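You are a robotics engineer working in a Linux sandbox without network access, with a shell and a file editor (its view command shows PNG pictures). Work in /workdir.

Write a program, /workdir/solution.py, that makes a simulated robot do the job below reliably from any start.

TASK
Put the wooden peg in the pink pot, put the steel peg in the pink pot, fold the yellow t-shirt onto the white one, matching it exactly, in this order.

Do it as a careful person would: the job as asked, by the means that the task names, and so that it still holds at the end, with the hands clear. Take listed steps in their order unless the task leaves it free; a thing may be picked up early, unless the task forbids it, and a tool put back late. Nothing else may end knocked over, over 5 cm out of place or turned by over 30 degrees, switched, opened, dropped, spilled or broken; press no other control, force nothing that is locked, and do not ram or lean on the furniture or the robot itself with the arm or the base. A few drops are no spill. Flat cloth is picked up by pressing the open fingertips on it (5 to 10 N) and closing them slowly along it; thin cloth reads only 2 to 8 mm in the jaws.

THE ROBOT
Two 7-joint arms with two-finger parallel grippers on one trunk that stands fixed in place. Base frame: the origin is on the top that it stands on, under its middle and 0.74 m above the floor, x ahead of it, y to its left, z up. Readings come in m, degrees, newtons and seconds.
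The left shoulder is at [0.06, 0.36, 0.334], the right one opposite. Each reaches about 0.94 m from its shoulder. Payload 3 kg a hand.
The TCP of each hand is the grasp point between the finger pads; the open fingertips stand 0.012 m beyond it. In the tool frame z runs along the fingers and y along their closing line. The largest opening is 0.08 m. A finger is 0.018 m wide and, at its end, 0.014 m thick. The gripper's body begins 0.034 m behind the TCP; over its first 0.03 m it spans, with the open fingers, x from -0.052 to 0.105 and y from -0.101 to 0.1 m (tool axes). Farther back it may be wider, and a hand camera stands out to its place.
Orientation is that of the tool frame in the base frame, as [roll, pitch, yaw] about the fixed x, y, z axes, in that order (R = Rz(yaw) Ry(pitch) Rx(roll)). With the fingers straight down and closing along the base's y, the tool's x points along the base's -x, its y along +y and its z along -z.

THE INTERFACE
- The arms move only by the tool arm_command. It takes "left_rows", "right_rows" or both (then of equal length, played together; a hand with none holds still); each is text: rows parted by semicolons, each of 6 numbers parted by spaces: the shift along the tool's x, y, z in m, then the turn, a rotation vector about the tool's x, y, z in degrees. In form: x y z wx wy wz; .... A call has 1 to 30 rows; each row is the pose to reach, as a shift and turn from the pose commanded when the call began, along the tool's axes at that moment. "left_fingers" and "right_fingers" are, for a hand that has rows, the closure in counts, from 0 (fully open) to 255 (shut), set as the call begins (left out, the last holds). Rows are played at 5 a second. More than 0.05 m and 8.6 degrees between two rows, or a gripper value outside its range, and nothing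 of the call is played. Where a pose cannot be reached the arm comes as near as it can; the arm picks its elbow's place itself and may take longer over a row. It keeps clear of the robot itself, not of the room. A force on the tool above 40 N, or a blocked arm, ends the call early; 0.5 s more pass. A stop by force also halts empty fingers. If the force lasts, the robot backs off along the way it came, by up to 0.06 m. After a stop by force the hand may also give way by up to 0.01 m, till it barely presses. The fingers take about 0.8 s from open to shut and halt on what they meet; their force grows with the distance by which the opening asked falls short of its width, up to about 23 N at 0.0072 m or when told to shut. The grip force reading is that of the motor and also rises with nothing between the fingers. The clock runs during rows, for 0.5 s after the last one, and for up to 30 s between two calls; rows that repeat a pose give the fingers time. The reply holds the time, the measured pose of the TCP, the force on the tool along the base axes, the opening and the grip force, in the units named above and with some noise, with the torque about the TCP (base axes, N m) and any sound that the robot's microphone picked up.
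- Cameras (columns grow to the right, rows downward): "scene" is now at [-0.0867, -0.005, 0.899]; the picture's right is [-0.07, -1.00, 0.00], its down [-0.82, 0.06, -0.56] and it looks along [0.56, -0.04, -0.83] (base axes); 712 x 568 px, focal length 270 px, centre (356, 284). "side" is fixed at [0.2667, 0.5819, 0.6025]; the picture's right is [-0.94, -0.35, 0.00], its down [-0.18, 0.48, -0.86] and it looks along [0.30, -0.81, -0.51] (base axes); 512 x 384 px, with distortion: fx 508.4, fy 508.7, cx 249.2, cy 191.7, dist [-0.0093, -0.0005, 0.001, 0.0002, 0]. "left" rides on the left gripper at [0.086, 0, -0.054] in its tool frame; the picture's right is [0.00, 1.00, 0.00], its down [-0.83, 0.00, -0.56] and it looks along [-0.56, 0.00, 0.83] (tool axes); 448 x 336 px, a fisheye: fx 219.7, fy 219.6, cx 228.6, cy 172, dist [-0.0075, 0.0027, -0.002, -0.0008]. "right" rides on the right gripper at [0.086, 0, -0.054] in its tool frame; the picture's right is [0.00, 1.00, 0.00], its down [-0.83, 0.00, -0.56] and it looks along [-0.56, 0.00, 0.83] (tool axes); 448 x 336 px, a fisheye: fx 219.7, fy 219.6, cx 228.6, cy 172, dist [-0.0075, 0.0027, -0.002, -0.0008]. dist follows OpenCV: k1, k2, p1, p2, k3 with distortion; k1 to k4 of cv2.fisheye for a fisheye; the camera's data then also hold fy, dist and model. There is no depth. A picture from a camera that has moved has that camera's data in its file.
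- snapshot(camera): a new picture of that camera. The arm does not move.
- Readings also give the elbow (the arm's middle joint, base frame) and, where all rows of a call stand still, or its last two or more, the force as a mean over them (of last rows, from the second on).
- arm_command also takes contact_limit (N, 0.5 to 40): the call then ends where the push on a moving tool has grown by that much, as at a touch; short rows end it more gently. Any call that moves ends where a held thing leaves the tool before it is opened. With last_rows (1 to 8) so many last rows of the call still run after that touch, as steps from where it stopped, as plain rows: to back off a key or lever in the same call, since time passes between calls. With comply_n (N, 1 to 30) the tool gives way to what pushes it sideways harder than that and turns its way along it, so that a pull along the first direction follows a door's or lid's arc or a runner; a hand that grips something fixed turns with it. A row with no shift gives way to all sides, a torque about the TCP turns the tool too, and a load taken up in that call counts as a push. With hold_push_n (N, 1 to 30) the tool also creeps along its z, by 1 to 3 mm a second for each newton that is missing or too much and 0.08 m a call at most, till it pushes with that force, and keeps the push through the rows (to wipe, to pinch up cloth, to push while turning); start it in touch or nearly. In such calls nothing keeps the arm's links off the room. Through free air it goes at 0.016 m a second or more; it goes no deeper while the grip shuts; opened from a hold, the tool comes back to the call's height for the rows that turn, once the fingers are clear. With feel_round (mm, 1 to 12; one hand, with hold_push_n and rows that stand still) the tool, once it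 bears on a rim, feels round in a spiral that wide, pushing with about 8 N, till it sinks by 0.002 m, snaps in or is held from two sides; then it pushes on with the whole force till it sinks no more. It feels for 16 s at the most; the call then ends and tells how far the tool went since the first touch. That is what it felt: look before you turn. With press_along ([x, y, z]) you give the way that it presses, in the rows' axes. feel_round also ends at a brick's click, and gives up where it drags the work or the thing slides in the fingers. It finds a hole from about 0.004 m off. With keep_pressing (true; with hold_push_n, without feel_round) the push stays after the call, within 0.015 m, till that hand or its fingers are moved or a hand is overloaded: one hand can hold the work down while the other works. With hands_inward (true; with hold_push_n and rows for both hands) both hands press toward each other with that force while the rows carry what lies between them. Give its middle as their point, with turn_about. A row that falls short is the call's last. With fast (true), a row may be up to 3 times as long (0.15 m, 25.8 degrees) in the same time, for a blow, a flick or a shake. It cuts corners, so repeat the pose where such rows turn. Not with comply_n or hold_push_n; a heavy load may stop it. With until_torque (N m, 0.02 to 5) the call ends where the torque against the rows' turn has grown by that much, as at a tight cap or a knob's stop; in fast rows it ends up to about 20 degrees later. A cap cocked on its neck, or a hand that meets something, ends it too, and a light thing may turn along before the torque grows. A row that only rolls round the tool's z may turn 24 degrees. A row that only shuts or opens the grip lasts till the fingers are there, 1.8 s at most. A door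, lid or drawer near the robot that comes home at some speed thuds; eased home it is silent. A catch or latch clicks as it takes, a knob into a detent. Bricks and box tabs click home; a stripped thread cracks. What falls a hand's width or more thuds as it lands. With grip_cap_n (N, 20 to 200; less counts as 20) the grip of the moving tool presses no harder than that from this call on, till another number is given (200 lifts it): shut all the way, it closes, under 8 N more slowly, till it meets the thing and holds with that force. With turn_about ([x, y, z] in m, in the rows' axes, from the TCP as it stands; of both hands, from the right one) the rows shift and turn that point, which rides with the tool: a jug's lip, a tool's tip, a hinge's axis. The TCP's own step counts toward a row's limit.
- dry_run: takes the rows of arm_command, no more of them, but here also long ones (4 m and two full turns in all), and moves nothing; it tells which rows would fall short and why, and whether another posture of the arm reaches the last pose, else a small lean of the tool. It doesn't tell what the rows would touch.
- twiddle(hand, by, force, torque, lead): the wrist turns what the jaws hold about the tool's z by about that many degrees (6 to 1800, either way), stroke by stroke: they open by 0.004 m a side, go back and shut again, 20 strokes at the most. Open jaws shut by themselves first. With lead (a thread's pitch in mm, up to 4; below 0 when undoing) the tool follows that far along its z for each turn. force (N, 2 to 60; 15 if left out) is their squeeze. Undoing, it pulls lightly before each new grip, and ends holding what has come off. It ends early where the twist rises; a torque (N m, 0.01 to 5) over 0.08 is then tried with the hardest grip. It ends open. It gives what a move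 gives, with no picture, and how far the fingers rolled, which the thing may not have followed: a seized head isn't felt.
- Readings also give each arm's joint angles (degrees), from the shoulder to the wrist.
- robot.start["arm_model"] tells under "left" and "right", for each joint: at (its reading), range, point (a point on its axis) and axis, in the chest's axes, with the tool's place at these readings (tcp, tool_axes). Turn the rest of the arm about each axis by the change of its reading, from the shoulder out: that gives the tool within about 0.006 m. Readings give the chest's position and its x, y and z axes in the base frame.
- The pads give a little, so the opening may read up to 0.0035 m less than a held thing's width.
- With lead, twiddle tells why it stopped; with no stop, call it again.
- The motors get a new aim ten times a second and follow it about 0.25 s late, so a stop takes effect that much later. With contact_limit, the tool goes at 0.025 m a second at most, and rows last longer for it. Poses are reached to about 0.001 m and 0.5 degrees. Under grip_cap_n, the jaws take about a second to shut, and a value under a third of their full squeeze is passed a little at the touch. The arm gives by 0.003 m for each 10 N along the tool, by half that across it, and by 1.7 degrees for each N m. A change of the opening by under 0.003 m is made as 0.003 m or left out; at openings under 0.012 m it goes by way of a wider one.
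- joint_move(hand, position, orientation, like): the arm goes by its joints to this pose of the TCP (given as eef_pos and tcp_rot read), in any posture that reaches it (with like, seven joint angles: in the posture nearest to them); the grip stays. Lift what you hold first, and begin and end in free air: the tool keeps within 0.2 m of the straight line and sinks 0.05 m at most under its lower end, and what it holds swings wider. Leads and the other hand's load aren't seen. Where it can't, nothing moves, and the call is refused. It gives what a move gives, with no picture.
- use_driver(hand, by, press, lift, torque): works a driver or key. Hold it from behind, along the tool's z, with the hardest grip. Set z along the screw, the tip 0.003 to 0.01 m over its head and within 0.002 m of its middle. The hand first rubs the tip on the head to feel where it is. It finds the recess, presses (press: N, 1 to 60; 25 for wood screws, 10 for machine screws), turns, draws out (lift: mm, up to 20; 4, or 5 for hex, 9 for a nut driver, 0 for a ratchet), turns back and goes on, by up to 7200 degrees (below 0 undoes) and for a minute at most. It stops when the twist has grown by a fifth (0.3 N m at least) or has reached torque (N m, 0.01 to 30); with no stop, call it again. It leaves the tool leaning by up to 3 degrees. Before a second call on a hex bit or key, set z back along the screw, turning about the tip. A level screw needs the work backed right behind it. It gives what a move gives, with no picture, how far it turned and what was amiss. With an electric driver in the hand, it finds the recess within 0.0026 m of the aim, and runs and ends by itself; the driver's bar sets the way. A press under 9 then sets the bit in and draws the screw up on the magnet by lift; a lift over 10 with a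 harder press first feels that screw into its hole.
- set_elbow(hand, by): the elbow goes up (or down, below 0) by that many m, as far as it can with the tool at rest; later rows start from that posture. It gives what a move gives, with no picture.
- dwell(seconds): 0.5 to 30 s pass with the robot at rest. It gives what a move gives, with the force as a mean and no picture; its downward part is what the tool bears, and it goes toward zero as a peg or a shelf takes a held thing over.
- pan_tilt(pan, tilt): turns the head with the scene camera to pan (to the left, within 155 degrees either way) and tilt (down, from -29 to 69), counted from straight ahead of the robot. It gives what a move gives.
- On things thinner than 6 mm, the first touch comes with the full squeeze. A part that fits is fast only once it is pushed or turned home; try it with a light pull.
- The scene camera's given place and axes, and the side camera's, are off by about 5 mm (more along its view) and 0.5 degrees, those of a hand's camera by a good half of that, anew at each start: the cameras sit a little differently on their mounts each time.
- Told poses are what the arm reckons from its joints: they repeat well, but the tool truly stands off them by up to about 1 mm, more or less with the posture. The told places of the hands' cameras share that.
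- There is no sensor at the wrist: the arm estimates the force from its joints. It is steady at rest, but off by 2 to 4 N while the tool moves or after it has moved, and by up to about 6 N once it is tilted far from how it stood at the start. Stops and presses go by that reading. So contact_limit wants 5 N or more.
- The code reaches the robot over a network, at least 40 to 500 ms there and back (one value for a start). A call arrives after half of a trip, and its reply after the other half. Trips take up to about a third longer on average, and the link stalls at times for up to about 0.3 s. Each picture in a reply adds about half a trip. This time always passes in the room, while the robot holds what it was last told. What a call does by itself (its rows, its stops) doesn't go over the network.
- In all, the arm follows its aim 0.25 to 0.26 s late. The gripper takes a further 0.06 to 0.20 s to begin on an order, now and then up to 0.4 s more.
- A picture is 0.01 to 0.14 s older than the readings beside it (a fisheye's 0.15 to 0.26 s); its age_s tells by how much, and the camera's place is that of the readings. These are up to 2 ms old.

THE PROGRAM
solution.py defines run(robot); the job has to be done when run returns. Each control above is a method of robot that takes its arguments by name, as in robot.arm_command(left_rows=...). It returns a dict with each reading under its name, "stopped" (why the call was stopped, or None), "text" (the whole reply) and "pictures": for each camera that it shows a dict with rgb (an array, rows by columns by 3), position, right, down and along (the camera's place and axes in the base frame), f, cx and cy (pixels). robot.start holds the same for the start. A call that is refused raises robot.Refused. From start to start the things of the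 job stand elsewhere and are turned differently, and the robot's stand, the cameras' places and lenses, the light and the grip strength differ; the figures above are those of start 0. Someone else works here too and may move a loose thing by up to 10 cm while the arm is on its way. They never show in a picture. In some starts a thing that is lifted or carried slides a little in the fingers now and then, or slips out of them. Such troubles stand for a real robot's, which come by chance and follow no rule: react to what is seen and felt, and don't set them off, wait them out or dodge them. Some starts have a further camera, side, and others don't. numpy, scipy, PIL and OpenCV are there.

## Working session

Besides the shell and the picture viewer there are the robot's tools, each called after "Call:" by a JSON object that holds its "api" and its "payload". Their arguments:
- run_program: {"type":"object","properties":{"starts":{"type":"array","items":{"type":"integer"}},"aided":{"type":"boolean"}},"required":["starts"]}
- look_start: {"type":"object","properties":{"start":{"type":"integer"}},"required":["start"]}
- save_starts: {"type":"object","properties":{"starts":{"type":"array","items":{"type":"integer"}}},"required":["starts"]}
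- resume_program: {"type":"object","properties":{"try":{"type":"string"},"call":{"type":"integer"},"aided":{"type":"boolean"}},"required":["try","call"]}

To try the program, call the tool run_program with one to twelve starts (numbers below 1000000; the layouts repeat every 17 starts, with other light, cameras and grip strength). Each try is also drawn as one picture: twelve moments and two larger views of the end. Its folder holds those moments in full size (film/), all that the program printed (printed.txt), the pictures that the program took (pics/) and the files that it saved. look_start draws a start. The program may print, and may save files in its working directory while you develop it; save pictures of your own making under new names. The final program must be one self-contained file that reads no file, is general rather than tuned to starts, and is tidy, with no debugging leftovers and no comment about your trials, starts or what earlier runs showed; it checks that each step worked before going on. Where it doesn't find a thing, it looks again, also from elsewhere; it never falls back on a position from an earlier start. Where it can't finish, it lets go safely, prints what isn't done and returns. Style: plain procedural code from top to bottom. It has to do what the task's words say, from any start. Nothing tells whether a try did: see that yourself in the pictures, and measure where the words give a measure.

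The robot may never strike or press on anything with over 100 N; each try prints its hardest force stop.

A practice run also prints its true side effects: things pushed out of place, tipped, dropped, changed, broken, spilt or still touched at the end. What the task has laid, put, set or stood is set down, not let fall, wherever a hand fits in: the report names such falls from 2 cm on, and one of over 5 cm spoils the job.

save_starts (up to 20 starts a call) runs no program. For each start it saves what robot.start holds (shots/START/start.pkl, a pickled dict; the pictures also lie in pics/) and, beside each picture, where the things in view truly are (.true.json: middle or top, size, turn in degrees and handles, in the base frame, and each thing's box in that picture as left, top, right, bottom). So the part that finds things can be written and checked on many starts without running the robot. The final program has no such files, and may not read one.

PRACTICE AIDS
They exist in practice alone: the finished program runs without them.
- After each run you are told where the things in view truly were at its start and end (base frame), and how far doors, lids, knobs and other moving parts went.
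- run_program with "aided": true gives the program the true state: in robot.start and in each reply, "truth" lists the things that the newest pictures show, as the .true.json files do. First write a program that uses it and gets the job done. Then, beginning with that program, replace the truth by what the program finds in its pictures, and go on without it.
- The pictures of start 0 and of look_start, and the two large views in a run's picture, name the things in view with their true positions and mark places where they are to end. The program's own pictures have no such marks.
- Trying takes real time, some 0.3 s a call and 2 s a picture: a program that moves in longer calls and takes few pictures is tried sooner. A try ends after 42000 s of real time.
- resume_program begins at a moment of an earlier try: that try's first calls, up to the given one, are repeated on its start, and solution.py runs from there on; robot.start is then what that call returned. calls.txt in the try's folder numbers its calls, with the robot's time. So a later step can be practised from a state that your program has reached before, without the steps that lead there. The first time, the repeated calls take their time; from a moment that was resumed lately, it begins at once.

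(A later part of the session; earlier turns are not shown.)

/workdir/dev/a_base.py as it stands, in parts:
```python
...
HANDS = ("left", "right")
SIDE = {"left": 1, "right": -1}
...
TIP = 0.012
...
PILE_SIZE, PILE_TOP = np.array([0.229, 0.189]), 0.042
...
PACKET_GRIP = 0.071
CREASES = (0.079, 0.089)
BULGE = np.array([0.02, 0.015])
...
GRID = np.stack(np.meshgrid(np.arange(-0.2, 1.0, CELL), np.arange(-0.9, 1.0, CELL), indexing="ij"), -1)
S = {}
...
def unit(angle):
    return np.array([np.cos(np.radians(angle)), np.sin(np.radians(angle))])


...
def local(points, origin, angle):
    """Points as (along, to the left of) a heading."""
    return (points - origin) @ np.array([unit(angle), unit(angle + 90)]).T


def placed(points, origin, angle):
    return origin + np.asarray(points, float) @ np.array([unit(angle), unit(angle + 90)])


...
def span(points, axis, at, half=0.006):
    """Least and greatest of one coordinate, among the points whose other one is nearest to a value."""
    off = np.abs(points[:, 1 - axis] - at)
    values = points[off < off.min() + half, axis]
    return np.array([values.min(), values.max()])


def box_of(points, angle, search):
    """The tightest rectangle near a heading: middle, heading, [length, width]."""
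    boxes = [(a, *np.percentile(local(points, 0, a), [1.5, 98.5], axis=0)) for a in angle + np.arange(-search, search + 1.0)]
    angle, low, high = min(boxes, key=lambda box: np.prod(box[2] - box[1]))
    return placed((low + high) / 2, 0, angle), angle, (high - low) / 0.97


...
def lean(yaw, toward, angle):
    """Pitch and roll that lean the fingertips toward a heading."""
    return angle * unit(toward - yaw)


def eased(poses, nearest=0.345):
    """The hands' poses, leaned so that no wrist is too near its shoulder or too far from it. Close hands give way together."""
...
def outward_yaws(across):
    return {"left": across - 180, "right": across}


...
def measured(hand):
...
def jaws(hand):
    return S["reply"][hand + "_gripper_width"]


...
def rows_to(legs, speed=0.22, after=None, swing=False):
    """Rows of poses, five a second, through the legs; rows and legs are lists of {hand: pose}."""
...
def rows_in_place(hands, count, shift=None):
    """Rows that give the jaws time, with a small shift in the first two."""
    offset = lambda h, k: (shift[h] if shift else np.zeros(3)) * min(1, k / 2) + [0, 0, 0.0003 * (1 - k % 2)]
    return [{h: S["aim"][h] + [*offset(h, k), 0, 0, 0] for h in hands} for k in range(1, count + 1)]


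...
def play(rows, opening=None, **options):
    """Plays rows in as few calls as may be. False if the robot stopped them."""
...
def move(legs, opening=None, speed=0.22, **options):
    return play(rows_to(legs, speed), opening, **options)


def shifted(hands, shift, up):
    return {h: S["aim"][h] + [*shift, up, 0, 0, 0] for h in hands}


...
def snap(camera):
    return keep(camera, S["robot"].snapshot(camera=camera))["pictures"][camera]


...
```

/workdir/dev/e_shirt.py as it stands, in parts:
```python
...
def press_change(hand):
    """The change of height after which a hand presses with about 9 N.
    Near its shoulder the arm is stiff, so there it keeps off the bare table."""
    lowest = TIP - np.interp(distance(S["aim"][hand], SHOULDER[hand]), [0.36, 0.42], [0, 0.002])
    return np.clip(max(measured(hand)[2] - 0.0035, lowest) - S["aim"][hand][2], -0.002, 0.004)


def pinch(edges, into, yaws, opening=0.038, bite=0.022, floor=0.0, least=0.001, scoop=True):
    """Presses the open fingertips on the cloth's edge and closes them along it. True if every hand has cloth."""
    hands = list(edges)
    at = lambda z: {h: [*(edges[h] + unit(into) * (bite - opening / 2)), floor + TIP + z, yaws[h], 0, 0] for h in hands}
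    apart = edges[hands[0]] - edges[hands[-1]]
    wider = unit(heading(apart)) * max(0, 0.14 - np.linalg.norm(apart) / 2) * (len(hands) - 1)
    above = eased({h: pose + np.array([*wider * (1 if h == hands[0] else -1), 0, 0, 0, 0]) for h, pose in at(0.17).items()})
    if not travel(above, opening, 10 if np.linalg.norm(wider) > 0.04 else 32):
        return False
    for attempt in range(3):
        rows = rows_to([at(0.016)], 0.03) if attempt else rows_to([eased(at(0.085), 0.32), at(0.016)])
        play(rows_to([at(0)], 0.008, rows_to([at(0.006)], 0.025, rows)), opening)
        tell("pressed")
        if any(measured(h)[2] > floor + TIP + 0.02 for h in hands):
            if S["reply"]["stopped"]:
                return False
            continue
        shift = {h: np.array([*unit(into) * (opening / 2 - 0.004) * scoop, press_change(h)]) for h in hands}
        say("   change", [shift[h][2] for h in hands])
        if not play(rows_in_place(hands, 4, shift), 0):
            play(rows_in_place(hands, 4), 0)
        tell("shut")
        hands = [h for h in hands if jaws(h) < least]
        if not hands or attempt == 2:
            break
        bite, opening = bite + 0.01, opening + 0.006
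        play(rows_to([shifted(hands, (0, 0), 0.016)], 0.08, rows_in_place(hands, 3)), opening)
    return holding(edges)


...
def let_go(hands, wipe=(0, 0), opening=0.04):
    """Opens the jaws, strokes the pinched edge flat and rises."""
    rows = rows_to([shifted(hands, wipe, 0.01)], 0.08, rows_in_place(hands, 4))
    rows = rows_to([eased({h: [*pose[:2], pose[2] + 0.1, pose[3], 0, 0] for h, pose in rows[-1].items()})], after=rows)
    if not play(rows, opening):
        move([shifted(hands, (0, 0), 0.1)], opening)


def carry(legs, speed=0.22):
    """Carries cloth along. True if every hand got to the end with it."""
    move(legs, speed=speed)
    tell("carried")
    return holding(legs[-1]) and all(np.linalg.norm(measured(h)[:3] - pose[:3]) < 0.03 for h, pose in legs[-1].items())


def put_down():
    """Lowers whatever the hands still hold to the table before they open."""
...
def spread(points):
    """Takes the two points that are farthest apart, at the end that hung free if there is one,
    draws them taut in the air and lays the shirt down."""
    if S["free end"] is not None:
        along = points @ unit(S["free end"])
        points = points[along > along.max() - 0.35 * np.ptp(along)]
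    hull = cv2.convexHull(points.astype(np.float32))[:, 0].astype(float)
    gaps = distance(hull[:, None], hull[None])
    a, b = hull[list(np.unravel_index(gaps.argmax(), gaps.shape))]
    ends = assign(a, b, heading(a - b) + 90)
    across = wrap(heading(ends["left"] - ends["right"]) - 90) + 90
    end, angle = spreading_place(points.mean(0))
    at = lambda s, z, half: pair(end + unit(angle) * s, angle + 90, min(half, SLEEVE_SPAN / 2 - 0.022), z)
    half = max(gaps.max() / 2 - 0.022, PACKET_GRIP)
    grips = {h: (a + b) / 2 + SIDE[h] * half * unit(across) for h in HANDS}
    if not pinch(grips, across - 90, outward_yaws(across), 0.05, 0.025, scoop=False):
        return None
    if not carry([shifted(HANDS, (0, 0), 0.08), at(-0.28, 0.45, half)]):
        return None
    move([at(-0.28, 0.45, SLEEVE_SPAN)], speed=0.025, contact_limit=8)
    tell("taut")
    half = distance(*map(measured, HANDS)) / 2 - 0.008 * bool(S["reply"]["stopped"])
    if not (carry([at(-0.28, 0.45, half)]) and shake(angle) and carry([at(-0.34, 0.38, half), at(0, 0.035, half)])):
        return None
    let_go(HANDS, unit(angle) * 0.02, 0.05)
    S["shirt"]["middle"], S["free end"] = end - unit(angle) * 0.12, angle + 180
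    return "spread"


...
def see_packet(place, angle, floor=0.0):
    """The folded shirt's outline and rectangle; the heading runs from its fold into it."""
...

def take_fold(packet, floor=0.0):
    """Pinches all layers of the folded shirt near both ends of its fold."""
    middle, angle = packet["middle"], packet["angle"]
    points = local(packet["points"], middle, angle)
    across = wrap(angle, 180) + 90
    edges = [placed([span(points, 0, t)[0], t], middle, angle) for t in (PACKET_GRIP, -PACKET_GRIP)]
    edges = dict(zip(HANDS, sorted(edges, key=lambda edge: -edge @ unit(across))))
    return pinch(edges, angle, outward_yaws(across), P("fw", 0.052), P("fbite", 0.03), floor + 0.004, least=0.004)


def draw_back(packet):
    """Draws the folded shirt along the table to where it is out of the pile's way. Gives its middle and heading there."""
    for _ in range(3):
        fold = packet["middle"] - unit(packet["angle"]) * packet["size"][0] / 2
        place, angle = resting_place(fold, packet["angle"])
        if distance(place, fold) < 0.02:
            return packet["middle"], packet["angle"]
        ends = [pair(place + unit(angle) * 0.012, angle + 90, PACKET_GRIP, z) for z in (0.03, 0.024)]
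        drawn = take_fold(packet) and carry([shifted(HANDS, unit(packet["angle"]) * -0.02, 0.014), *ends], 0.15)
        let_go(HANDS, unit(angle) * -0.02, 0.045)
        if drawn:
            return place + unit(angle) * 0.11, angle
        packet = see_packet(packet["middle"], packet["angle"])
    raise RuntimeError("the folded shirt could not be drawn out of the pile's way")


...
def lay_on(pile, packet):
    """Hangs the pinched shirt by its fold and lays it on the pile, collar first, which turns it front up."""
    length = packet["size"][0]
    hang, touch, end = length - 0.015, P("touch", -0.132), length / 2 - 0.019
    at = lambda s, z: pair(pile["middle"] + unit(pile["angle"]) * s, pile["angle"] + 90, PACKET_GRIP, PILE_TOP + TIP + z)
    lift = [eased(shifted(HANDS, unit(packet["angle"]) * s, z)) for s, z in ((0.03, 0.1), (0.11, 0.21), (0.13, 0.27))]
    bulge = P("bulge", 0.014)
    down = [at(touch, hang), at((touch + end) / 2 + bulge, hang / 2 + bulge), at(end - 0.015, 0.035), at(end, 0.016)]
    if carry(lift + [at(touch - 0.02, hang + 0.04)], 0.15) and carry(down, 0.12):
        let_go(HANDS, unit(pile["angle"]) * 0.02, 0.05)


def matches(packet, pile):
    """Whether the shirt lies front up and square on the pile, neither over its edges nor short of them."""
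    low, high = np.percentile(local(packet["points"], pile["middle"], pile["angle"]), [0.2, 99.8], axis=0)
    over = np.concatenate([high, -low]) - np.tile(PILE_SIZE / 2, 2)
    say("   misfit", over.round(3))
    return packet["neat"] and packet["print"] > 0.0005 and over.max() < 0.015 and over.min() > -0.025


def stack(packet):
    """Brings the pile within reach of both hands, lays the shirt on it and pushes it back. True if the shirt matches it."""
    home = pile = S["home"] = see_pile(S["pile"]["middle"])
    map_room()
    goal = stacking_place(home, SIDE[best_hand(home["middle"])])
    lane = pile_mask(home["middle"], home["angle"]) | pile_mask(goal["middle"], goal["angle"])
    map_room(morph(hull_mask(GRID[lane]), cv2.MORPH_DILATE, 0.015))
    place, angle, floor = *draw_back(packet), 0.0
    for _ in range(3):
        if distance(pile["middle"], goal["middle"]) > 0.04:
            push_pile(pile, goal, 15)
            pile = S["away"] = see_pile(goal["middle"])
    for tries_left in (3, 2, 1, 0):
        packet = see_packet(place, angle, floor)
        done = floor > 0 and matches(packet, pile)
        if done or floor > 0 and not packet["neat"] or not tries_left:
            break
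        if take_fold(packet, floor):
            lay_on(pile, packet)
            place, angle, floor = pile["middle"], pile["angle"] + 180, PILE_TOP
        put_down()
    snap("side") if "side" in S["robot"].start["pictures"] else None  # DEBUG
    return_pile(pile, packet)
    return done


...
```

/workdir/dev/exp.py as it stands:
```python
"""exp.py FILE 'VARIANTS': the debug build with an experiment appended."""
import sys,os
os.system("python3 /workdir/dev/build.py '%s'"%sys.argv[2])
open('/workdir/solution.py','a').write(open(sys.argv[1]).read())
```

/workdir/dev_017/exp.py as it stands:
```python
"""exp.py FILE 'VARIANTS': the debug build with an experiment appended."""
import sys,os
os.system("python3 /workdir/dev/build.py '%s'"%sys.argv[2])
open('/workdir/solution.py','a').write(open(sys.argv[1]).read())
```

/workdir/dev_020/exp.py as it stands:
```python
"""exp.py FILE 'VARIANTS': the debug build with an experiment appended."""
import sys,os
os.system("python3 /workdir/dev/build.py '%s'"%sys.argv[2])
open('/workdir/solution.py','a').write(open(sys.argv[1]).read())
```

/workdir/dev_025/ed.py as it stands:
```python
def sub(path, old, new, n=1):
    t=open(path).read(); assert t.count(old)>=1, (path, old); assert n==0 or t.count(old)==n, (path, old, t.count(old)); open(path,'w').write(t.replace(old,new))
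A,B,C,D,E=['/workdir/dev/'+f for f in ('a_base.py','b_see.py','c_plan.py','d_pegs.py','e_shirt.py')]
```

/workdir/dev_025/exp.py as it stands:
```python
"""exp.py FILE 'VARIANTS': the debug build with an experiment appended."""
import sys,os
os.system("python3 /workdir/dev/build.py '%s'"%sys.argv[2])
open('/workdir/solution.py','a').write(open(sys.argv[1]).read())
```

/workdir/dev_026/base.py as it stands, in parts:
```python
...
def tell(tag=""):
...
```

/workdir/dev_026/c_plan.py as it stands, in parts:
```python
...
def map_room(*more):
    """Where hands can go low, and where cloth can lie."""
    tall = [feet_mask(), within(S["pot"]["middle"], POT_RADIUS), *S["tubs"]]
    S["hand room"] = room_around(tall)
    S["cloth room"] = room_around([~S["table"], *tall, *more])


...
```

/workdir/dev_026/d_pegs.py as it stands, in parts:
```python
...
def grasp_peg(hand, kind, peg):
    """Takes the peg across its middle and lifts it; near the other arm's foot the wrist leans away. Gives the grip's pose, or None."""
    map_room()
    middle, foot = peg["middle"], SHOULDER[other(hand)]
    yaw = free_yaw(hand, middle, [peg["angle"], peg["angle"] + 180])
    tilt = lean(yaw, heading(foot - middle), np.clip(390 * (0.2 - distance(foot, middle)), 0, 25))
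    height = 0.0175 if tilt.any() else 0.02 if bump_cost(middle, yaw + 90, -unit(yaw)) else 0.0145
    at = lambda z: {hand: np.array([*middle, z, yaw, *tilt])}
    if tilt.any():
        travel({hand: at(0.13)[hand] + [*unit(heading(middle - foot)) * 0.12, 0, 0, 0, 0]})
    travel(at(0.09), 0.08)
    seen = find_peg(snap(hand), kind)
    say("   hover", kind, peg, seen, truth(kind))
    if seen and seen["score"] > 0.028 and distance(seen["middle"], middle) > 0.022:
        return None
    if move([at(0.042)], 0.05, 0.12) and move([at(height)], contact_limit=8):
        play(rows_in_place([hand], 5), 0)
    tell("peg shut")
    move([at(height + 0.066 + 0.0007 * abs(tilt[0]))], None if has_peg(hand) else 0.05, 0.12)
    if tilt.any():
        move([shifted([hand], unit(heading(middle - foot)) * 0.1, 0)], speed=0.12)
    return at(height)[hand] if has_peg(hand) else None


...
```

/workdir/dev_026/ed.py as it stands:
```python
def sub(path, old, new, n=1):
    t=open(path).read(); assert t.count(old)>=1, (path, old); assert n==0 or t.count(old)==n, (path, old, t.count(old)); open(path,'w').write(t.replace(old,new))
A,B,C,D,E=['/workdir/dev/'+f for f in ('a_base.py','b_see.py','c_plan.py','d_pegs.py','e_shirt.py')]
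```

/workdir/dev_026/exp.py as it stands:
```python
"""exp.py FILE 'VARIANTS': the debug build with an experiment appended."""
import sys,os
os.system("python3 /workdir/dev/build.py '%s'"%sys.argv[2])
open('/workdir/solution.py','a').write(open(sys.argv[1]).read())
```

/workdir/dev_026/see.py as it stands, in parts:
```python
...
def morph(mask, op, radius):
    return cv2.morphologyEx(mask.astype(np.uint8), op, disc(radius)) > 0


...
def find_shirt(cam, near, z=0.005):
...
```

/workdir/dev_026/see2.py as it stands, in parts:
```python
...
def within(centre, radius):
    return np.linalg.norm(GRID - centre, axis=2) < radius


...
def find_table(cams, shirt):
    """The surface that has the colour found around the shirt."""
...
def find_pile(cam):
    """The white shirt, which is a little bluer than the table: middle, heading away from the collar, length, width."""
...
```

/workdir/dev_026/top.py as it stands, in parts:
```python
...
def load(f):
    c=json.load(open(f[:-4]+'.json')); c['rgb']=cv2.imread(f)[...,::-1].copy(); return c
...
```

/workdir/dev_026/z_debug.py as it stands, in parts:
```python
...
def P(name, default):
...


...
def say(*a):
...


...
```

View /workdir/v/m.png

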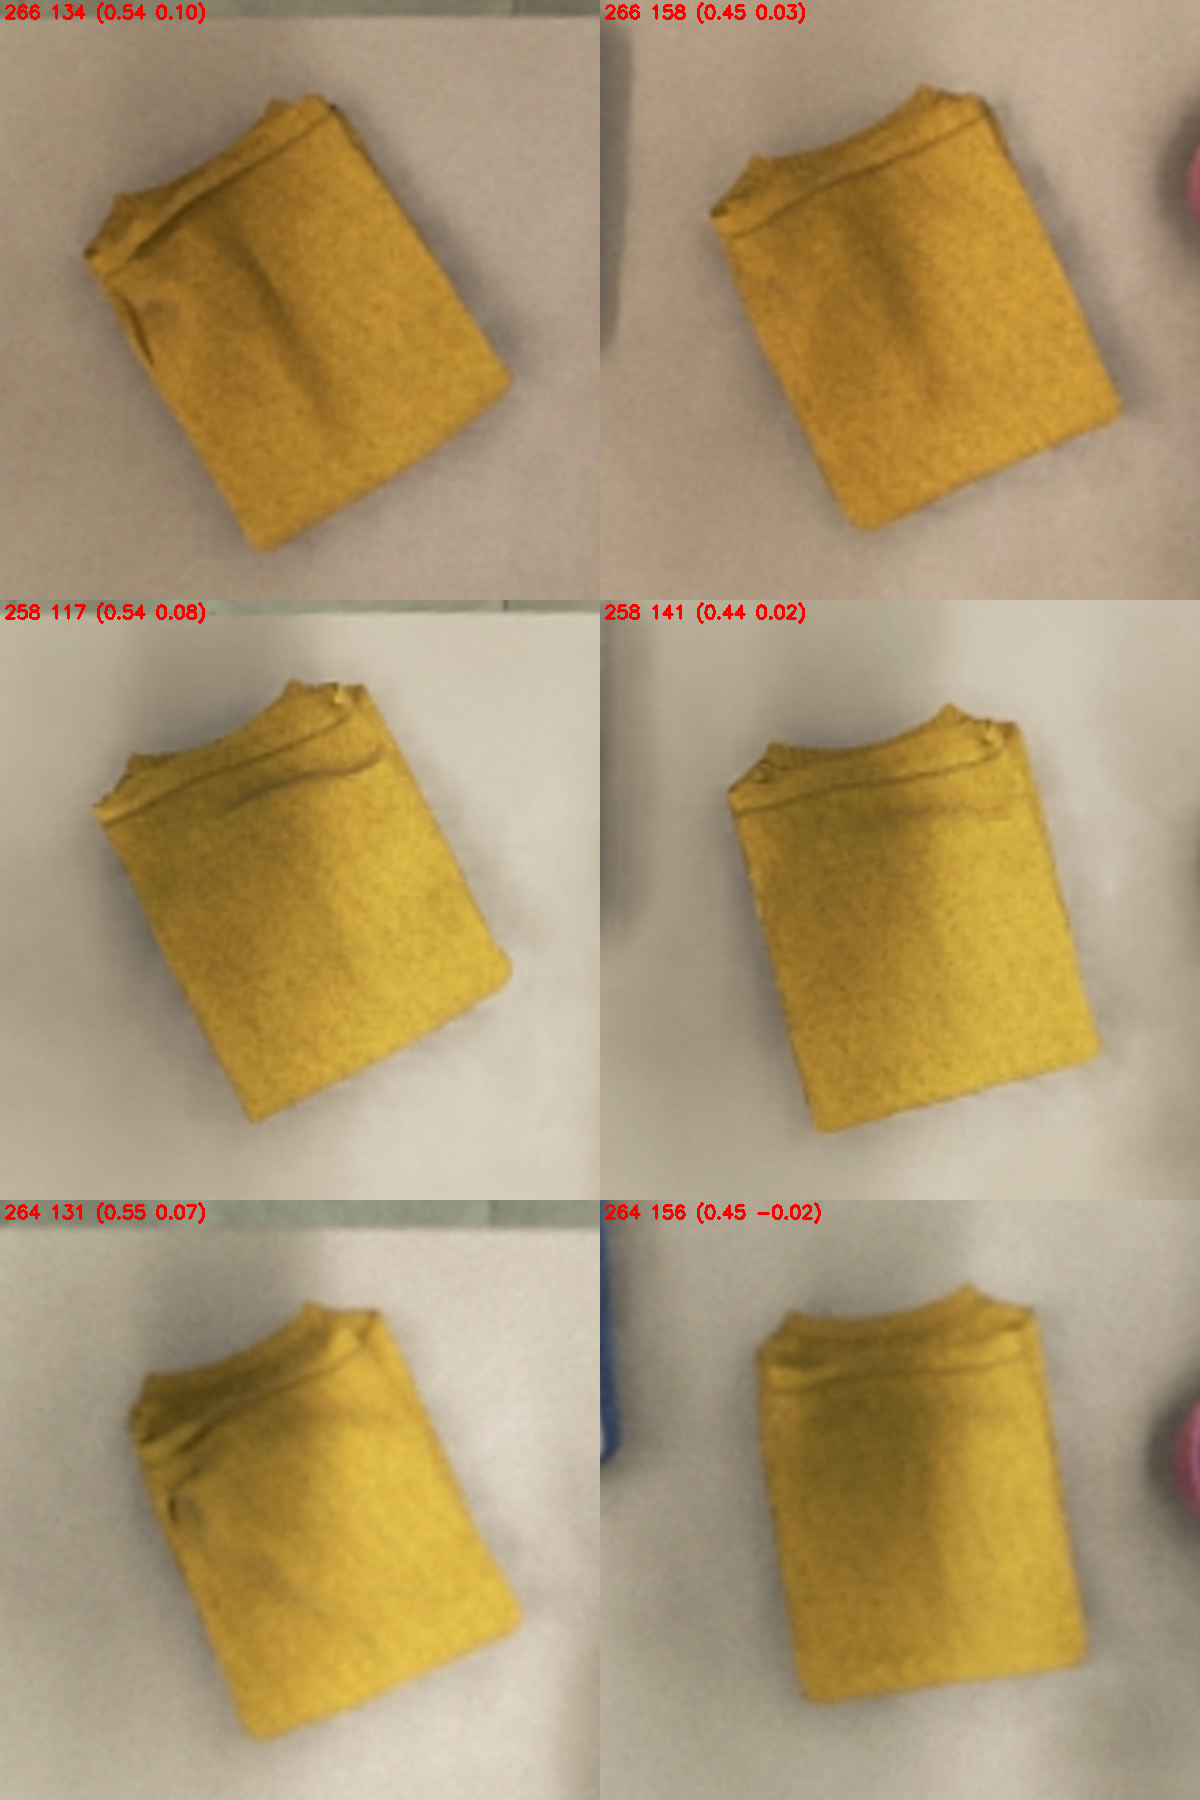

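```bash
cd /workdir; grep -n snapshot runs/028_start258/calls.txt | tail -7; sed -n '112,122p' runs/028_start258/calls.txt; echo; grep -n snapshot runs/028_start266/calls.txt | tail -7; tail -25 runs/028_start258/joints.txt | head -12 | cut -c1-170; sed -n 84,88p runs/028_start258/log.txt | cut -c1-400; sed -n 89,93p runs/028_start266/log.txt | cut -c1-400;  ls runs/028_start258/*.pkl | tail -8; ls runs/028_start266/*.pkl | tail -8; nproc; cat dev/build.py
```

```text
93:93 183.8 s snapshot
96:96 189.7 s snapshot
111:111 225.2 s snapshot
113:113 228.6 s snapshot
129:129 271.7 s snapshot
130:130 271.9 s snapshot
138:138 285.7 s snapshot
112 228.5 s arm_command
113 228.6 s snapshot
114 231.4 s arm_command
115 234.1 s arm_command
116 235.5 s arm_command
117 239.0 s arm_command
118 241.3 s arm_command
119 242.7 s arm_command
120 246.0 s arm_command
121 248.6 s arm_command
122 249.9 s arm_command

106:106 216.5 s snapshot
109:109 224.3 s snapshot
125:125 267.1 s snapshot
127:127 270.9 s snapshot
144:144 317.5 s snapshot
145:145 317.8 s snapshot
153:153 331.2 s snapshot
225.1 | l 0.512 0.229 0.339 -90 -21 0 q 30 -9 -6 127 -21 72 -58 | r 0.479 -0.324 0.300 108 0 0 q 19 -20 -13 145 -5 56 -98
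228.5 | l 0.445 -0.037 0.339 -90 -21 -0 q 43 11 8 102 -15 84 -35 | r 0.479 -0.324 0.300 108 0 0 q 19 -20 -13 145 -5 56 -98
231.4 | l 0.298 0.130 0.186 -78 -3 -2 q 45 -21 -1 165 -1 40 -33 | r 0.373 -0.141 0.186 103 0 -0 q 31 -14 5 159 2 35 -69
234.1 | l 0.318 0.063 0.019 -78 0 0 q 48 21 0 154 -4 5 -25 | r 0.355 -0.073 0.020 103 0 -1 q 39 22 3 151 -12 6 -50
235.5 | l 0.340 0.067 0.019 -78 0 0 q 44 21 1 152 -4 6 -28 | r 0.377 -0.067 0.021 103 0 -0 q 36 23 4 148 -11 9 -52
239.0 | l 0.339 0.067 0.019 -77 0 0 q 44 21 1 152 -4 6 -28 | r 0.376 -0.070 0.033 103 0 -0 q 34 21 6 149 -10 11 -52
241.3 | l 0.339 0.067 0.019 -77 0 0 q 44 21 1 152 -4 6 -28 | r 0.362 -0.071 0.021 103 0 -1 q 37 22 4 150 -12 7 -50
242.7 | l 0.339 0.067 0.019 -77 0 0 q 44 21 1 152 -4 6 -28 | r 0.387 -0.066 0.021 103 0 -0 q 34 24 5 146 -12 10 -52
246.0 | l 0.339 0.067 0.019 -77 0 0 q 44 21 1 152 -4 6 -28 | r 0.386 -0.067 0.033 103 0 -0 q 33 21 6 147 -11 12 -52
248.6 | l 0.339 0.067 0.019 -77 0 0 q 44 21 1 152 -4 6 -28 | r 0.369 -0.070 0.020 103 0 -1 q 36 23 4 149 -13 7 -50
249.9 | l 0.340 0.067 0.019 -77 0 0 q 44 21 1 152 -4 6 -28 | r 0.397 -0.064 0.021 102 0 -1 q 34 24 5 144 -12 11 -52
255.1 | l 0.371 0.371 0.288 -92 0 -9 q 19 -36 -21 156 -12 69 -83 | r 0.365 0.229 0.288 87 -1 9 q 43 27 22 90 -2 70 -24
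   pile {middle:[0.520 0.294] angle:-2.500 score:0.109} {centre:[0.522 0.296 0.031] yaw:87 tilt:0} {centre:[0.523 0.295 0.010] yaw:86 tilt:0}
#22see: area 0.0353 print 0.0000 {centre:[0.433 0.018 0.013] top_z:0.036 own_corners:[[0.537 0.029 0.0040] [0.506 0.079 0.011] [0.446 0.076 0.017] [0.456 -0.028 0.019]] lies_open:0.250 neck:[0.539 0.047 0.0020]}
[see] t=228.5 real=2741 | l 0.445 -0.037 0.339 -90 -21 -0 F[-1.3, 1.0, -0.5] w0.0799 | r 0.479 -0.324 0.300 108 0 0 F[-1.6, 0.0, -0.6] w0.0799
   packet [0.434 0.017] 13 [0.209 0.169] fill 0.998 True
[pressed] t=234.1 real=2807 | l 0.318 0.063 0.019 -78 0 0 F[-0.8, -0.6, 7.6] w0.0518 | r 0.355 -0.073 0.020 103 0 -1 F[-0.7, -1.2, 11.9] w0.0518
   pile {middle:[0.512 0.314] angle:-4 score:0.117} {centre:[0.515 0.312 0.031] yaw:84 tilt:0} {centre:[0.517 0.314 0.010] yaw:83 tilt:0}
#25see: area 0.0364 print 0.0000 {centre:[0.443 0.021 0.013] top_z:0.038 own_corners:[[0.544 0.050 0.0040] [0.517 0.089 0.006] [0.436 0.088 0.014] [0.477 -0.010 0.019]] lies_open:0.260 neck:[0.546 0.063 0.0020]}
[see] t=270.7 real=2830 | l 0.448 -0.030 0.339 -90 -21 -0 F[-0.2, 1.2, -0.8] w0.0798 | r 0.478 -0.324 0.300 118 -0 -0 F[1.2, -1.0, 1.8] w0.0801
   packet [0.444 0.025] 24 [0.211 0.172] fill 0.997 True
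   unwind right [41 -9 -10 154 -2.400 35 -81] [36 -9 -5 154 -0.900 35 -82]
runs/028_start258/shot018_left.pkl
runs/028_start258/shot019_left.pkl
runs/028_start258/shot020_left.pkl
runs/028_start258/shot021_left.pkl
runs/028_start258/shot022_left.pkl
runs/028_start258/shot023_left.pkl
runs/028_start258/shot024_side.pkl
runs/028_start258/shot025_left.pkl
runs/028_start266/shot021_left.pkl
runs/028_start266/shot022_left.pkl
runs/028_start266/shot023_left.pkl
runs/028_start266/shot024_left.pkl
runs/028_start266/shot025_left.pkl
runs/028_start266/shot026_left.pkl
runs/028_start266/shot027_side.pkl
runs/028_start266/shot028_left.pkl
2
"""build.py 'VARIANTS dict' -> solution.py with logging;  build.py final -> without."""
import sys,re,ast
src="".join(open('/workdir/dev/'+f).read() for f in ('a_base.py','b_see.py','c_plan.py','d_pegs.py','e_shirt.py'))
if sys.argv[1]=='final':
    src="".join(l for l in src.splitlines(True) if not re.match(r'\s*(say|tell)\(',l) and '# DEBUG' not in l)
    src=re.sub(r'\bP\("\w+", ([^()]+)\)',r'\1',src)
    src=src.replace('keep(camera, S["robot"].snapshot(camera=camera))','S["robot"].snapshot(camera=camera)')
else:
    src+=open('/workdir/dev/z_debug.py').read()+"\n\nVARIANTS = "+sys.argv[1]+"\n"
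ast.parse(src); open('/workdir/solution.py','w').write(src)
```

```bash
cd /workdir; cp -r dev dev_028; cat > dev/x5.py <<'E'


import glob, json


def old_pic(name):
    f = glob.glob("/workdir/runs/028_start%d/pics/%s*.png" % (KEY, name))[0]
    c = json.load(open(f[:-4] + ".json")); c["rgb"] = cv2.imread(f)[..., ::-1].copy()
    return c


def restore(robot):
    S.update(robot=robot, reply=robot.start, moving=[], away=None, table=np.ones(GRID.shape[:2], bool))
    S["aim"], S["free end"] = {hand: measured(hand) for hand in HANDS}, None
    S["near"] = within(np.array([0.3, 0]), 0.65)
    fs = sorted(glob.glob("/workdir/runs/028_start%d/pics/*.png" % KEY))
    cams = [old_pic(os.path.basename(f)[:-4]) for f in fs if not os.path.basename(f).startswith("000")][:2]
    seen = lambda find: next((thing for thing in map(find, cams) if thing), None)
    S["shirt"] = seen(find_shirt); S["table"] = find_table(cams, S["shirt"]); S["pile"] = seen(find_pile)
    S["near"] = morph(S["table"], cv2.MORPH_DILATE, 0.03); S["tubs"] = seen(find_tubs) or []; S["pot"] = seen(find_pot)
    map_room()


def old_packet(name, angle):
    packet = find_shirt(old_pic(name), 0.015)
    packet["middle"], packet["angle"], packet["size"] = box_of(packet["points"], angle, 25)
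    return packet


def try_pinch(packet, hands, opening=0.052, bite=0.03, grip=PACKET_GRIP, tilt=0, z=0.004, scoop=1, slow=1, pics=True):
    middle, angle = packet["middle"], packet["angle"]
    points = local(packet["points"], middle, angle)
    edges = {h: placed([span(points, 0, SIDE[h] * grip)[0], SIDE[h] * grip], middle, angle) for h in hands}
    yaws = outward_yaws(angle + 90)
    at = lambda up: {h: [*(edges[h] + unit(angle) * (bite - opening / 2)), z + TIP + up, yaws[h], *lean(yaws[h], angle, tilt)] for h in hands}
    play(rows_to([at(0)], 0.008, rows_to([at(0.006)], 0.025, rows_to([eased(at(0.085), 0.32), at(0.016)]))), opening)
    tell("pressed")
    if pics: snap("right")
    sweep = (opening / 2 - 0.004) * scoop
    shift = {h: np.array([*unit(angle) * sweep, press_change(h) + sweep * np.tan(np.radians(tilt))]) for h in hands}
    play(rows_in_place(hands, 4, shift), 0)
    tell("shut")
    if pics: [snap(h) for h in hands]


def run(robot):
    restore(robot)
    packet = old_packet({258: "141", 266: "158"}[KEY], 20)
    say(packet)
    try_pinch(packet, HANDS, **P("pinch", {}))
    if P("lift", False):
        carry([eased(shifted(HANDS, unit(packet["angle"]) * s, z)) for s, z in ((0.03, 0.1), (0.11, 0.21), (0.13, 0.27))], 0.15)
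        snap("scene"); snap("right")
E
python3 dev/exp.py dev/x5.py '{"all":{"pinch":{}}}'
```

```text
(no output)
```

Call:
{"api": "resume_program", "payload": {"try": "028_start258", "call": 114, "aided": true}}

```text
start 258: the program ran to its end; ended at 237 s after 5 calls; force stops 0; side effects: ws pile was pushed out of place; ws tee is still touched; picture: runs/029_start258/film.png
truly, at the start (base frame, m): wooden peg middle [0.613, -0.123, 0.008], turned -54.0 degrees; pink pot middle [0.47, -0.215, 0.025], turned -54.0 degrees; steel peg middle [0.607, -0.271, 0.008], turned 59.0 degrees; yellow t-shirt middle [0.517, 0.161, 0.032], its own corners (two of the hem, then the upper outer ends) [[0.596, 0.165, 0.001], [0.524, 0.157, 0.001], [0.468, 0.259, 0.001], [0.572, 0.084, 0.001]], the middle of its top edge [0.433, 0.183, 0.005], 20% lying open
truly, at the end (base frame, m): wooden peg middle [0.471, -0.215, 0.012], turned -53.0 degrees; pink pot middle [0.47, -0.215, 0.025], turned -54.0 degrees; steel peg middle [0.47, -0.215, 0.028], turned 36.0 degrees; yellow t-shirt middle [0.433, 0.018, 0.011], its own corners (two of the hem, then the upper outer ends) [[0.535, 0.026, 0.004], [0.505, 0.078, 0.012], [0.444, 0.075, 0.017], [0.454, -0.029, 0.019]], the middle of its top edge [0.538, 0.046, 0.002], 24% lying open; folded blue t-shirt middle [0.523, 0.295, 0.01], turned 86.0 degrees; folded white t-shirt middle [0.522, 0.296, 0.031], turned 87.0 degrees
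```

```bash
cd /workdir; cut -c1-220 runs/029_start258/log.txt; ls runs/029_start258 runs/029_start258/pics; cat > dev/hp.py <<'E'
import sys,glob,cv2,numpy as np
ims=[]
for r in sys.argv[1:]:
    for f in sorted(glob.glob(f'/workdir/runs/{r}/shot*.pkl')):
        import pickle; im=pickle.load(open(f,'rb'))['cam']['rgb'][...,::-1]
        im=cv2.resize(im[100:336,70:385] if im.shape[0]==336 else im[100:400,150:550],(600,450),interpolation=cv2.INTER_CUBIC).copy()
        cv2.putText(im,r[:3]+' '+f.split('shot')[1][:-4],(4,18),0,0.6,(0,0,255),2); ims.append(im)
while len(ims)%3: ims.append(ims[0]*0)
cv2.imwrite('/workdir/v/m.png',np.vstack([np.hstack(ims[i:i+3]) for i in range(0,len(ims),3)]))
E
python3 dev/hp.py 029_start258
```

```text
   fit {middle:[0.536 0.536] angle:-0.500 score:0.124} 4 0.959 0.054
{middle:[0.435 0.017] area:0.035 print:0.000 angle:14 size:[0.210 0.169]}
[pressed] t=235.7 real=2659 | l 0.318 0.061 0.019 -76 0 0 F[-0.4, 1.2, 10.2] w0.0518 | r 0.356 -0.075 0.020 104 0 -1 F[-3.7, -0.9, 13.4] w0.0518
#1[shut] t=237.1 real=2731 | l 0.340 0.066 0.020 -76 0 -0 F[-1.0, 0.3, 8.6] w0.0063 | r 0.377 -0.069 0.021 104 -0 -0 F[-4.1, 0.6, 10.4] w0.0030
#2#3
runs/029_start258:
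calls.txt
film
film.png
joints.txt
log.txt
pics
printed.txt
shot001_right.pkl
shot002_left.pkl
shot003_right.pkl
solution.py

runs/029_start258/pics:
146_right.json
146_right.png
149_left.json
149_left.png
150_right.json
150_right.png
```

View /workdir/v/m.png

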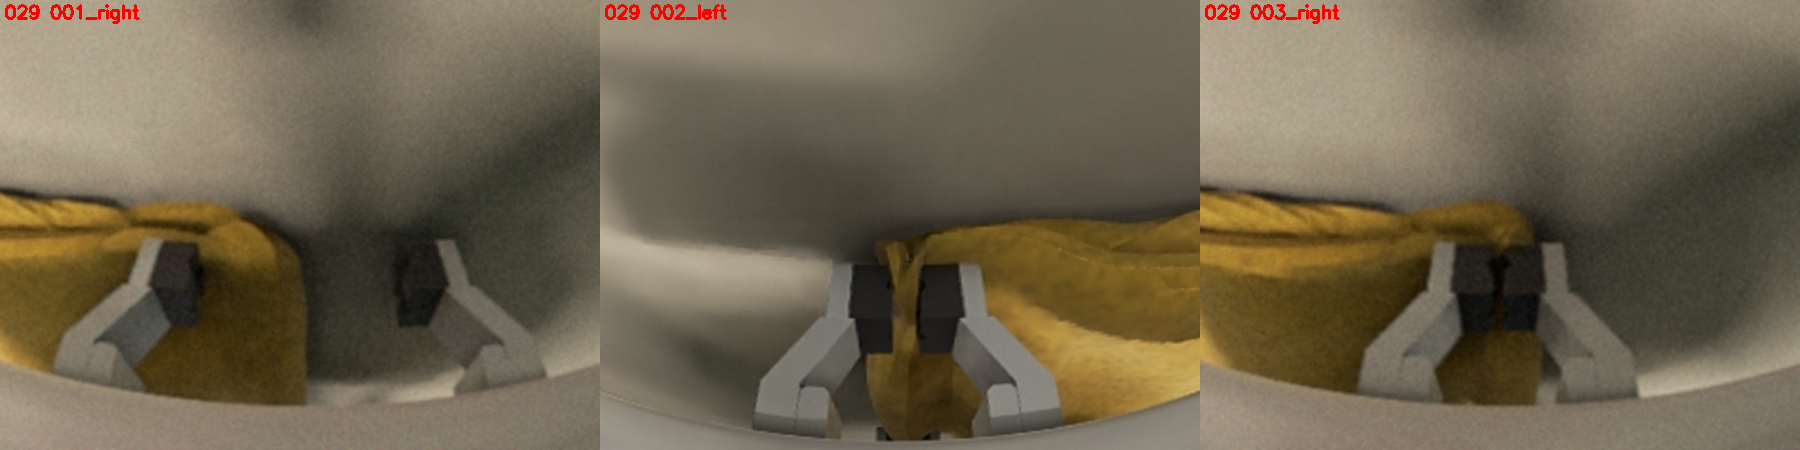

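```bash
cd /workdir; python3 dev/exp.py dev/x5.py '{"all":{"pinch":{"bite":0.042,"opening":0.062}}}'
```

```text
(no output)
```

Call:
{"api": "resume_program", "payload": {"try": "028_start258", "call": 114, "aided": true}}

```text
start 258: the program ran to its end; ended at 237 s after 5 calls; force stops 0; side effects: ws pile was pushed out of place; ws tee is still touched; picture: runs/030_start258/film.png
truly, at the start (base frame, m): wooden peg middle [0.613, -0.123, 0.008], turned -54.0 degrees; pink pot middle [0.47, -0.215, 0.025], turned -54.0 degrees; steel peg middle [0.607, -0.271, 0.008], turned 59.0 degrees; yellow t-shirt middle [0.517, 0.161, 0.032], its own corners (two of the hem, then the upper outer ends) [[0.596, 0.165, 0.001], [0.524, 0.157, 0.001], [0.468, 0.259, 0.001], [0.572, 0.084, 0.001]], the middle of its top edge [0.433, 0.183, 0.005], 20% lying open
truly, at the end (base frame, m): wooden peg middle [0.471, -0.215, 0.012], turned -53.0 degrees; pink pot middle [0.47, -0.215, 0.025], turned -54.0 degrees; steel peg middle [0.47, -0.215, 0.028], turned 36.0 degrees; yellow t-shirt middle [0.435, 0.019, 0.012], its own corners (two of the hem, then the upper outer ends) [[0.536, 0.03, 0.004], [0.504, 0.081, 0.012], [0.444, 0.076, 0.017], [0.457, -0.027, 0.019]], the middle of its top edge [0.539, 0.049, 0.002], 23% lying open; folded blue t-shirt middle [0.523, 0.295, 0.01], turned 86.0 degrees; folded white t-shirt middle [0.522, 0.296, 0.031], turned 87.0 degrees
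```

```bash
cd /workdir; tail -3 runs/030_start258/log.txt | cut -c1-200; python3 dev/exp.py dev/x5.py '{"all":{"pinch":{"tilt":6,"z":0.002}}}'
```

```text
[pressed] t=235.8 real=60 | l 0.325 0.062 0.019 -76 0 1 F[-0.6, 1.3, 9.9] w0.0618 | r 0.363 -0.074 0.020 104 0 -1 F[-2.9, -1.1, 10.6] w0.0618
#1[shut] t=237.2 real=108 | l 0.351 0.068 0.020 -76 0 -0 F[-2.8, -3.0, 10.2] w0.0067 | r 0.390 -0.066 0.021 104 0 -0 F[-1.4, -0.7, 9.4] w0.0070
#2#3
```

Call:
{"api": "resume_program", "payload": {"try": "028_start258", "call": 114, "aided": true}}

```text
start 258: the program ran to its end; ended at 237 s after 5 calls; force stops 0; side effects: ws pile was pushed out of place; ws tee is still touched; picture: runs/031_start258/film.png
truly, at the start (base frame, m): wooden peg middle [0.613, -0.123, 0.008], turned -54.0 degrees; pink pot middle [0.47, -0.215, 0.025], turned -54.0 degrees; steel peg middle [0.607, -0.271, 0.008], turned 59.0 degrees; yellow t-shirt middle [0.517, 0.161, 0.032], its own corners (two of the hem, then the upper outer ends) [[0.596, 0.165, 0.001], [0.524, 0.157, 0.001], [0.468, 0.259, 0.001], [0.572, 0.084, 0.001]], the middle of its top edge [0.433, 0.183, 0.005], 20% lying open
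truly, at the end (base frame, m): wooden peg middle [0.471, -0.215, 0.012], turned -53.0 degrees; pink pot middle [0.47, -0.215, 0.025], turned -54.0 degrees; steel peg middle [0.47, -0.215, 0.028], turned 36.0 degrees; yellow t-shirt middle [0.434, 0.018, 0.012], its own corners (two of the hem, then the upper outer ends) [[0.536, 0.028, 0.004], [0.505, 0.079, 0.012], [0.445, 0.075, 0.017], [0.455, -0.028, 0.019]], the middle of its top edge [0.539, 0.047, 0.002], 24% lying open; folded blue t-shirt middle [0.523, 0.295, 0.01], turned 86.0 degrees; folded white t-shirt middle [0.522, 0.296, 0.031], turned 87.0 degrees
```

```bash
cd /workdir; tail -3 runs/031_start258/log.txt | cut -c1-200; python3 dev/hp.py 030_start258 031_start258
```

```text
[pressed] t=235.7 real=57 | l 0.318 0.061 0.017 -76 0 6 F[-1.7, -0.1, 8.9] w0.0518 | r 0.356 -0.075 0.018 104 0 -6 F[-3.0, -0.4, 9.9] w0.0522
#1[shut] t=237.1 real=98 | l 0.339 0.065 0.019 -76 -0 6 F[-1.8, -0.9, 8.4] w0.0059 | r 0.377 -0.069 0.022 104 0 -6 F[-1.9, 1.0, 10.8] w0.0056
#2#3
```

View /workdir/v/m.png

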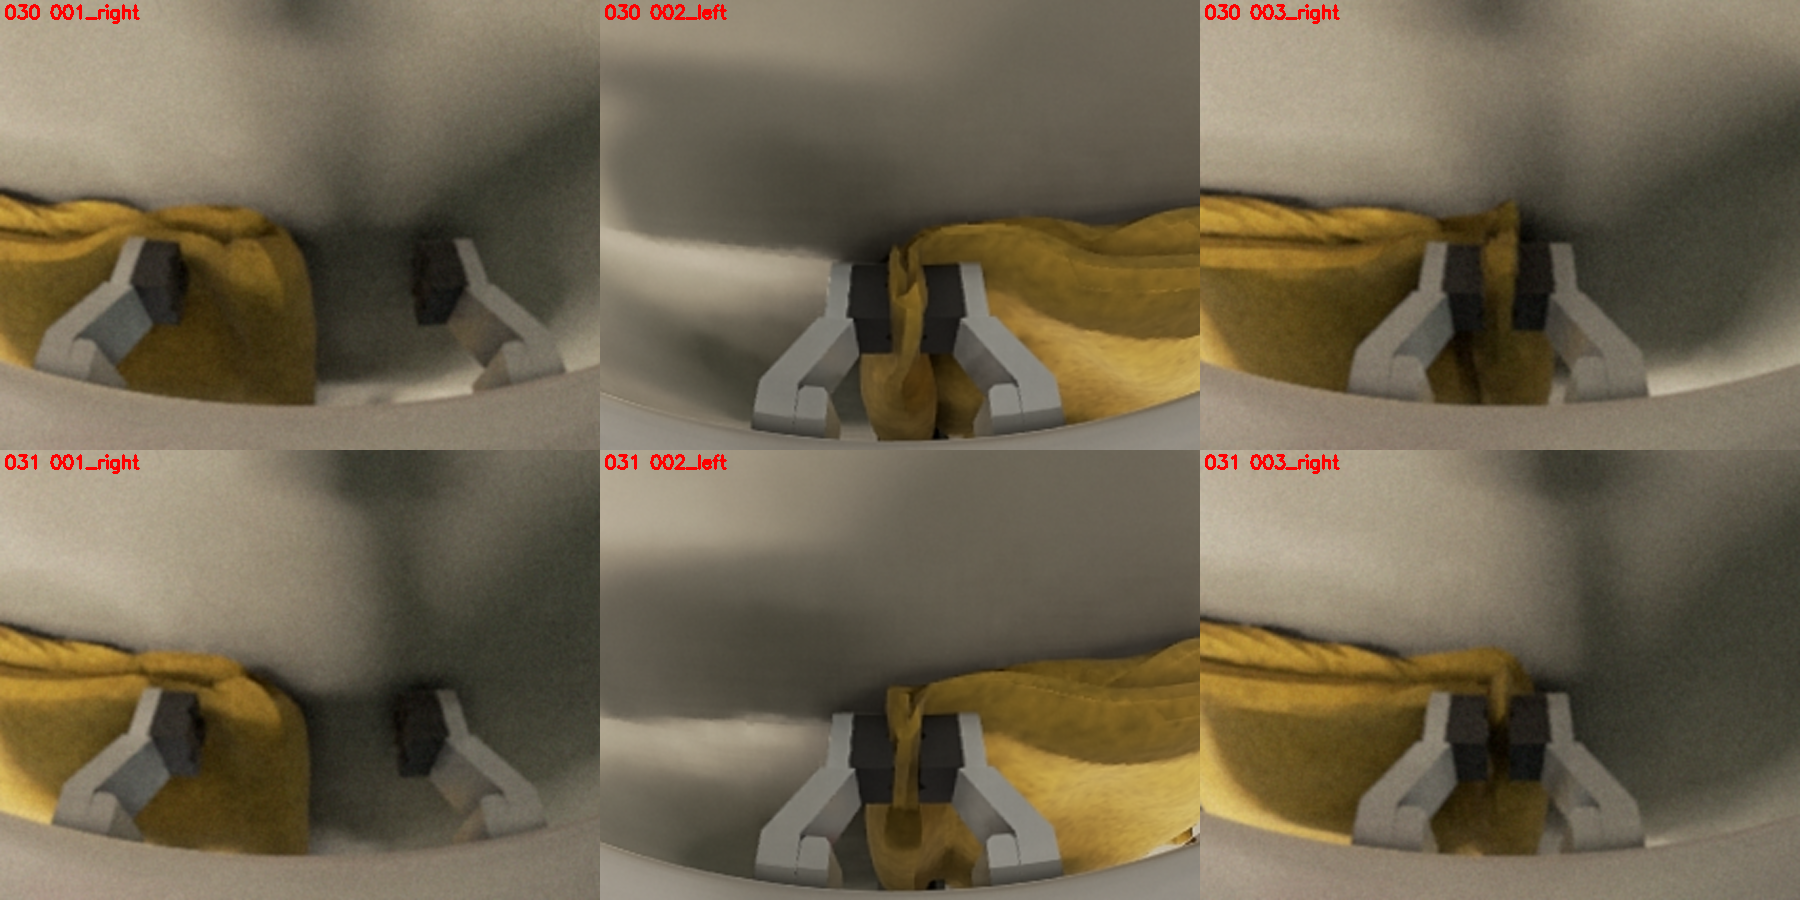

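```bash
cd /workdir; python3 dev/t24.py runs/028_start* 2>&1 | cut -c1-200; python3 - <<'E'
exec(open('/workdir/dev/ed.py').read())
sub(A,'''CREASES = (0.079, 0.089)''','''FOLD_BITE = 0.042
CREASES = (0.081, 0.089)''')
sub(E,'''floor=0.0, least=0.001, scoop=True):''','''floor=0.0, scoop=True):''')
sub(E,'''        hands = [h for h in hands if jaws(h) < least]''','''        hands = [h for h in hands if jaws(h) < 0.001]''')
sub(E,'''def take_fold(packet, floor=0.0):
    """Pinches all layers of the folded shirt near both ends of its fold."""''','''def take_fold(packet, bite, floor=0.0):
    """Pinches the folded shirt near both ends of its fold."""''')
sub(E,'''P("fw", 0.052), P("fbite", 0.03), floor + 0.004, least=0.004)''','''bite + 0.021, bite, floor + 0.004)''')
sub(E,'''drawn = take_fold(packet) and''','''drawn = take_fold(packet, 0.03) and''')
sub(E,'''    hang, touch, end = length - 0.015, P("touch", -0.132), length / 2 - 0.019
''','''    hang, touch, end = length - FOLD_BITE + P("hang", 0.015), P("touch", -0.132), length / 2 - FOLD_BITE + P("end", 0.01)
''')
sub(E,'''        if take_fold(packet, floor):
            lay_on(pile, packet)
            place, angle, floor = pile["middle"], pile["angle"] + 180, PILE_TOP
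        put_down()
''','''        if take_fold(packet, FOLD_BITE, floor):
            if has_all_layers() or tries_left == 1:
                lay_on(pile, packet)
                place, angle, floor = pile["middle"], pile["angle"] + 180, PILE_TOP
            else:
                let_go(HANDS, unit(angle) * -0.025, 0.05)
        put_down()
''')
sub(E,'''def draw_back(packet):''','''def has_all_layers():
    """A thin pinch has missed the sides that are folded in, and they would fall open."""
    return min(map(jaws, HANDS)) > 0.0044


def draw_back(packet):''')
sub(D,'''    if move([at(0.042)], 0.05, 0.12) and move([at(height)], contact_limit=8):
        play(rows_in_place([hand], 5), 0)
''','''    for opening in (0.05, 0.034, 0.028):
        if move([at(0.042)] * (1 if opening == 0.05 else 3), opening, 0.12) and move([at(height)], contact_limit=8):
            play(rows_in_place([hand], 5), 0)
            break
''')
E
cat > dev/x6.py <<'E'


def run(robot):
    restore(robot)
    packet, pile = old_packet({258: "141", 266: "158"}[KEY], 20), find_pile(old_pic({258: "139", 266: "156"}[KEY]))
    say(packet, pile)
    travel = globals()["travel"]
    globals()["travel"] = lambda *a, **k: True
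    take_fold(packet, FOLD_BITE)
    globals()["travel"] = travel
    lay_on(pile, packet)
    packet = see_packet(pile["middle"], pile["angle"] + 180, PILE_TOP)
    say(matches(packet, pile))
    if "side" in robot.start["pictures"]: snap("side")
E
cat dev/x5.py dev/x6.py > dev/x56.py; python3 dev/exp.py dev/x56.py '{}'
```

```text
028_start255 [0.216 0.19 ] s -0.124 0.113 (0.237) t -0.099 0.104 (0.203) widths 0.189 0.197 0.190 print 0.013 -0.010
028_start256 [0.216 0.176] s -0.121 0.123 (0.244) t -0.099 0.094 (0.193) widths 0.186 0.191 0.181 print 0.029 -0.006
028_start258 [0.21  0.169] s -0.121 0.103 (0.225) t -0.113 0.099 (0.212) widths 0.209 0.190 0.164 print 0.006 0.004
028_start261 [0.209 0.167] s -0.113 0.113 (0.226) t -0.088 0.097 (0.185) widths 0.180 0.182 0.164 print 0.031 0.001
028_start262 [0.21  0.167] s -0.119 0.107 (0.226) t -0.095 0.088 (0.184) widths 0.179 0.175 0.169 print 0.016 -0.009
028_start263 [0.207 0.156] s -0.120 0.107 (0.227) t -0.095 0.097 (0.192) widths 0.192 0.177 0.155 print 0.025 -0.013
028_start264 [0.214 0.163] s -0.112 0.121 (0.233) t -0.087 0.094 (0.181) widths 0.176 0.175 0.163 print 0.033 -0.003
028_start265 [0.209 0.172] s -0.095 0.125 (0.220) t -0.099 0.087 (0.187) widths 0.181 0.177 0.169 print 0.046 -0.007
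                           s -0.095 0.126 (0.221) t -0.099 0.088 (0.187) widths 0.181 0.178 0.169 print 0.047 -0.006
                           s -0.095 0.126 (0.221) t -0.099 0.087 (0.187) widths 0.181 0.178 0.169 print 0.047 -0.007
028_start266 [0.211 0.172] s -0.132 0.104 (0.236) t -0.130 0.115 (0.245) widths 0.234 0.206 0.155 print 0.012 0.012
028_start267 [0.204 0.172] s -0.116 0.115 (0.231) t -0.106 0.091 (0.197) widths 0.187 0.187 0.175 print 0.033 0.006
028_start270 None 
028_start287 [0.205 0.171] s -0.110 0.112 (0.223) t -0.099 0.095 (0.195) widths 0.192 0.184 0.167 print 0.033 -0.006
```

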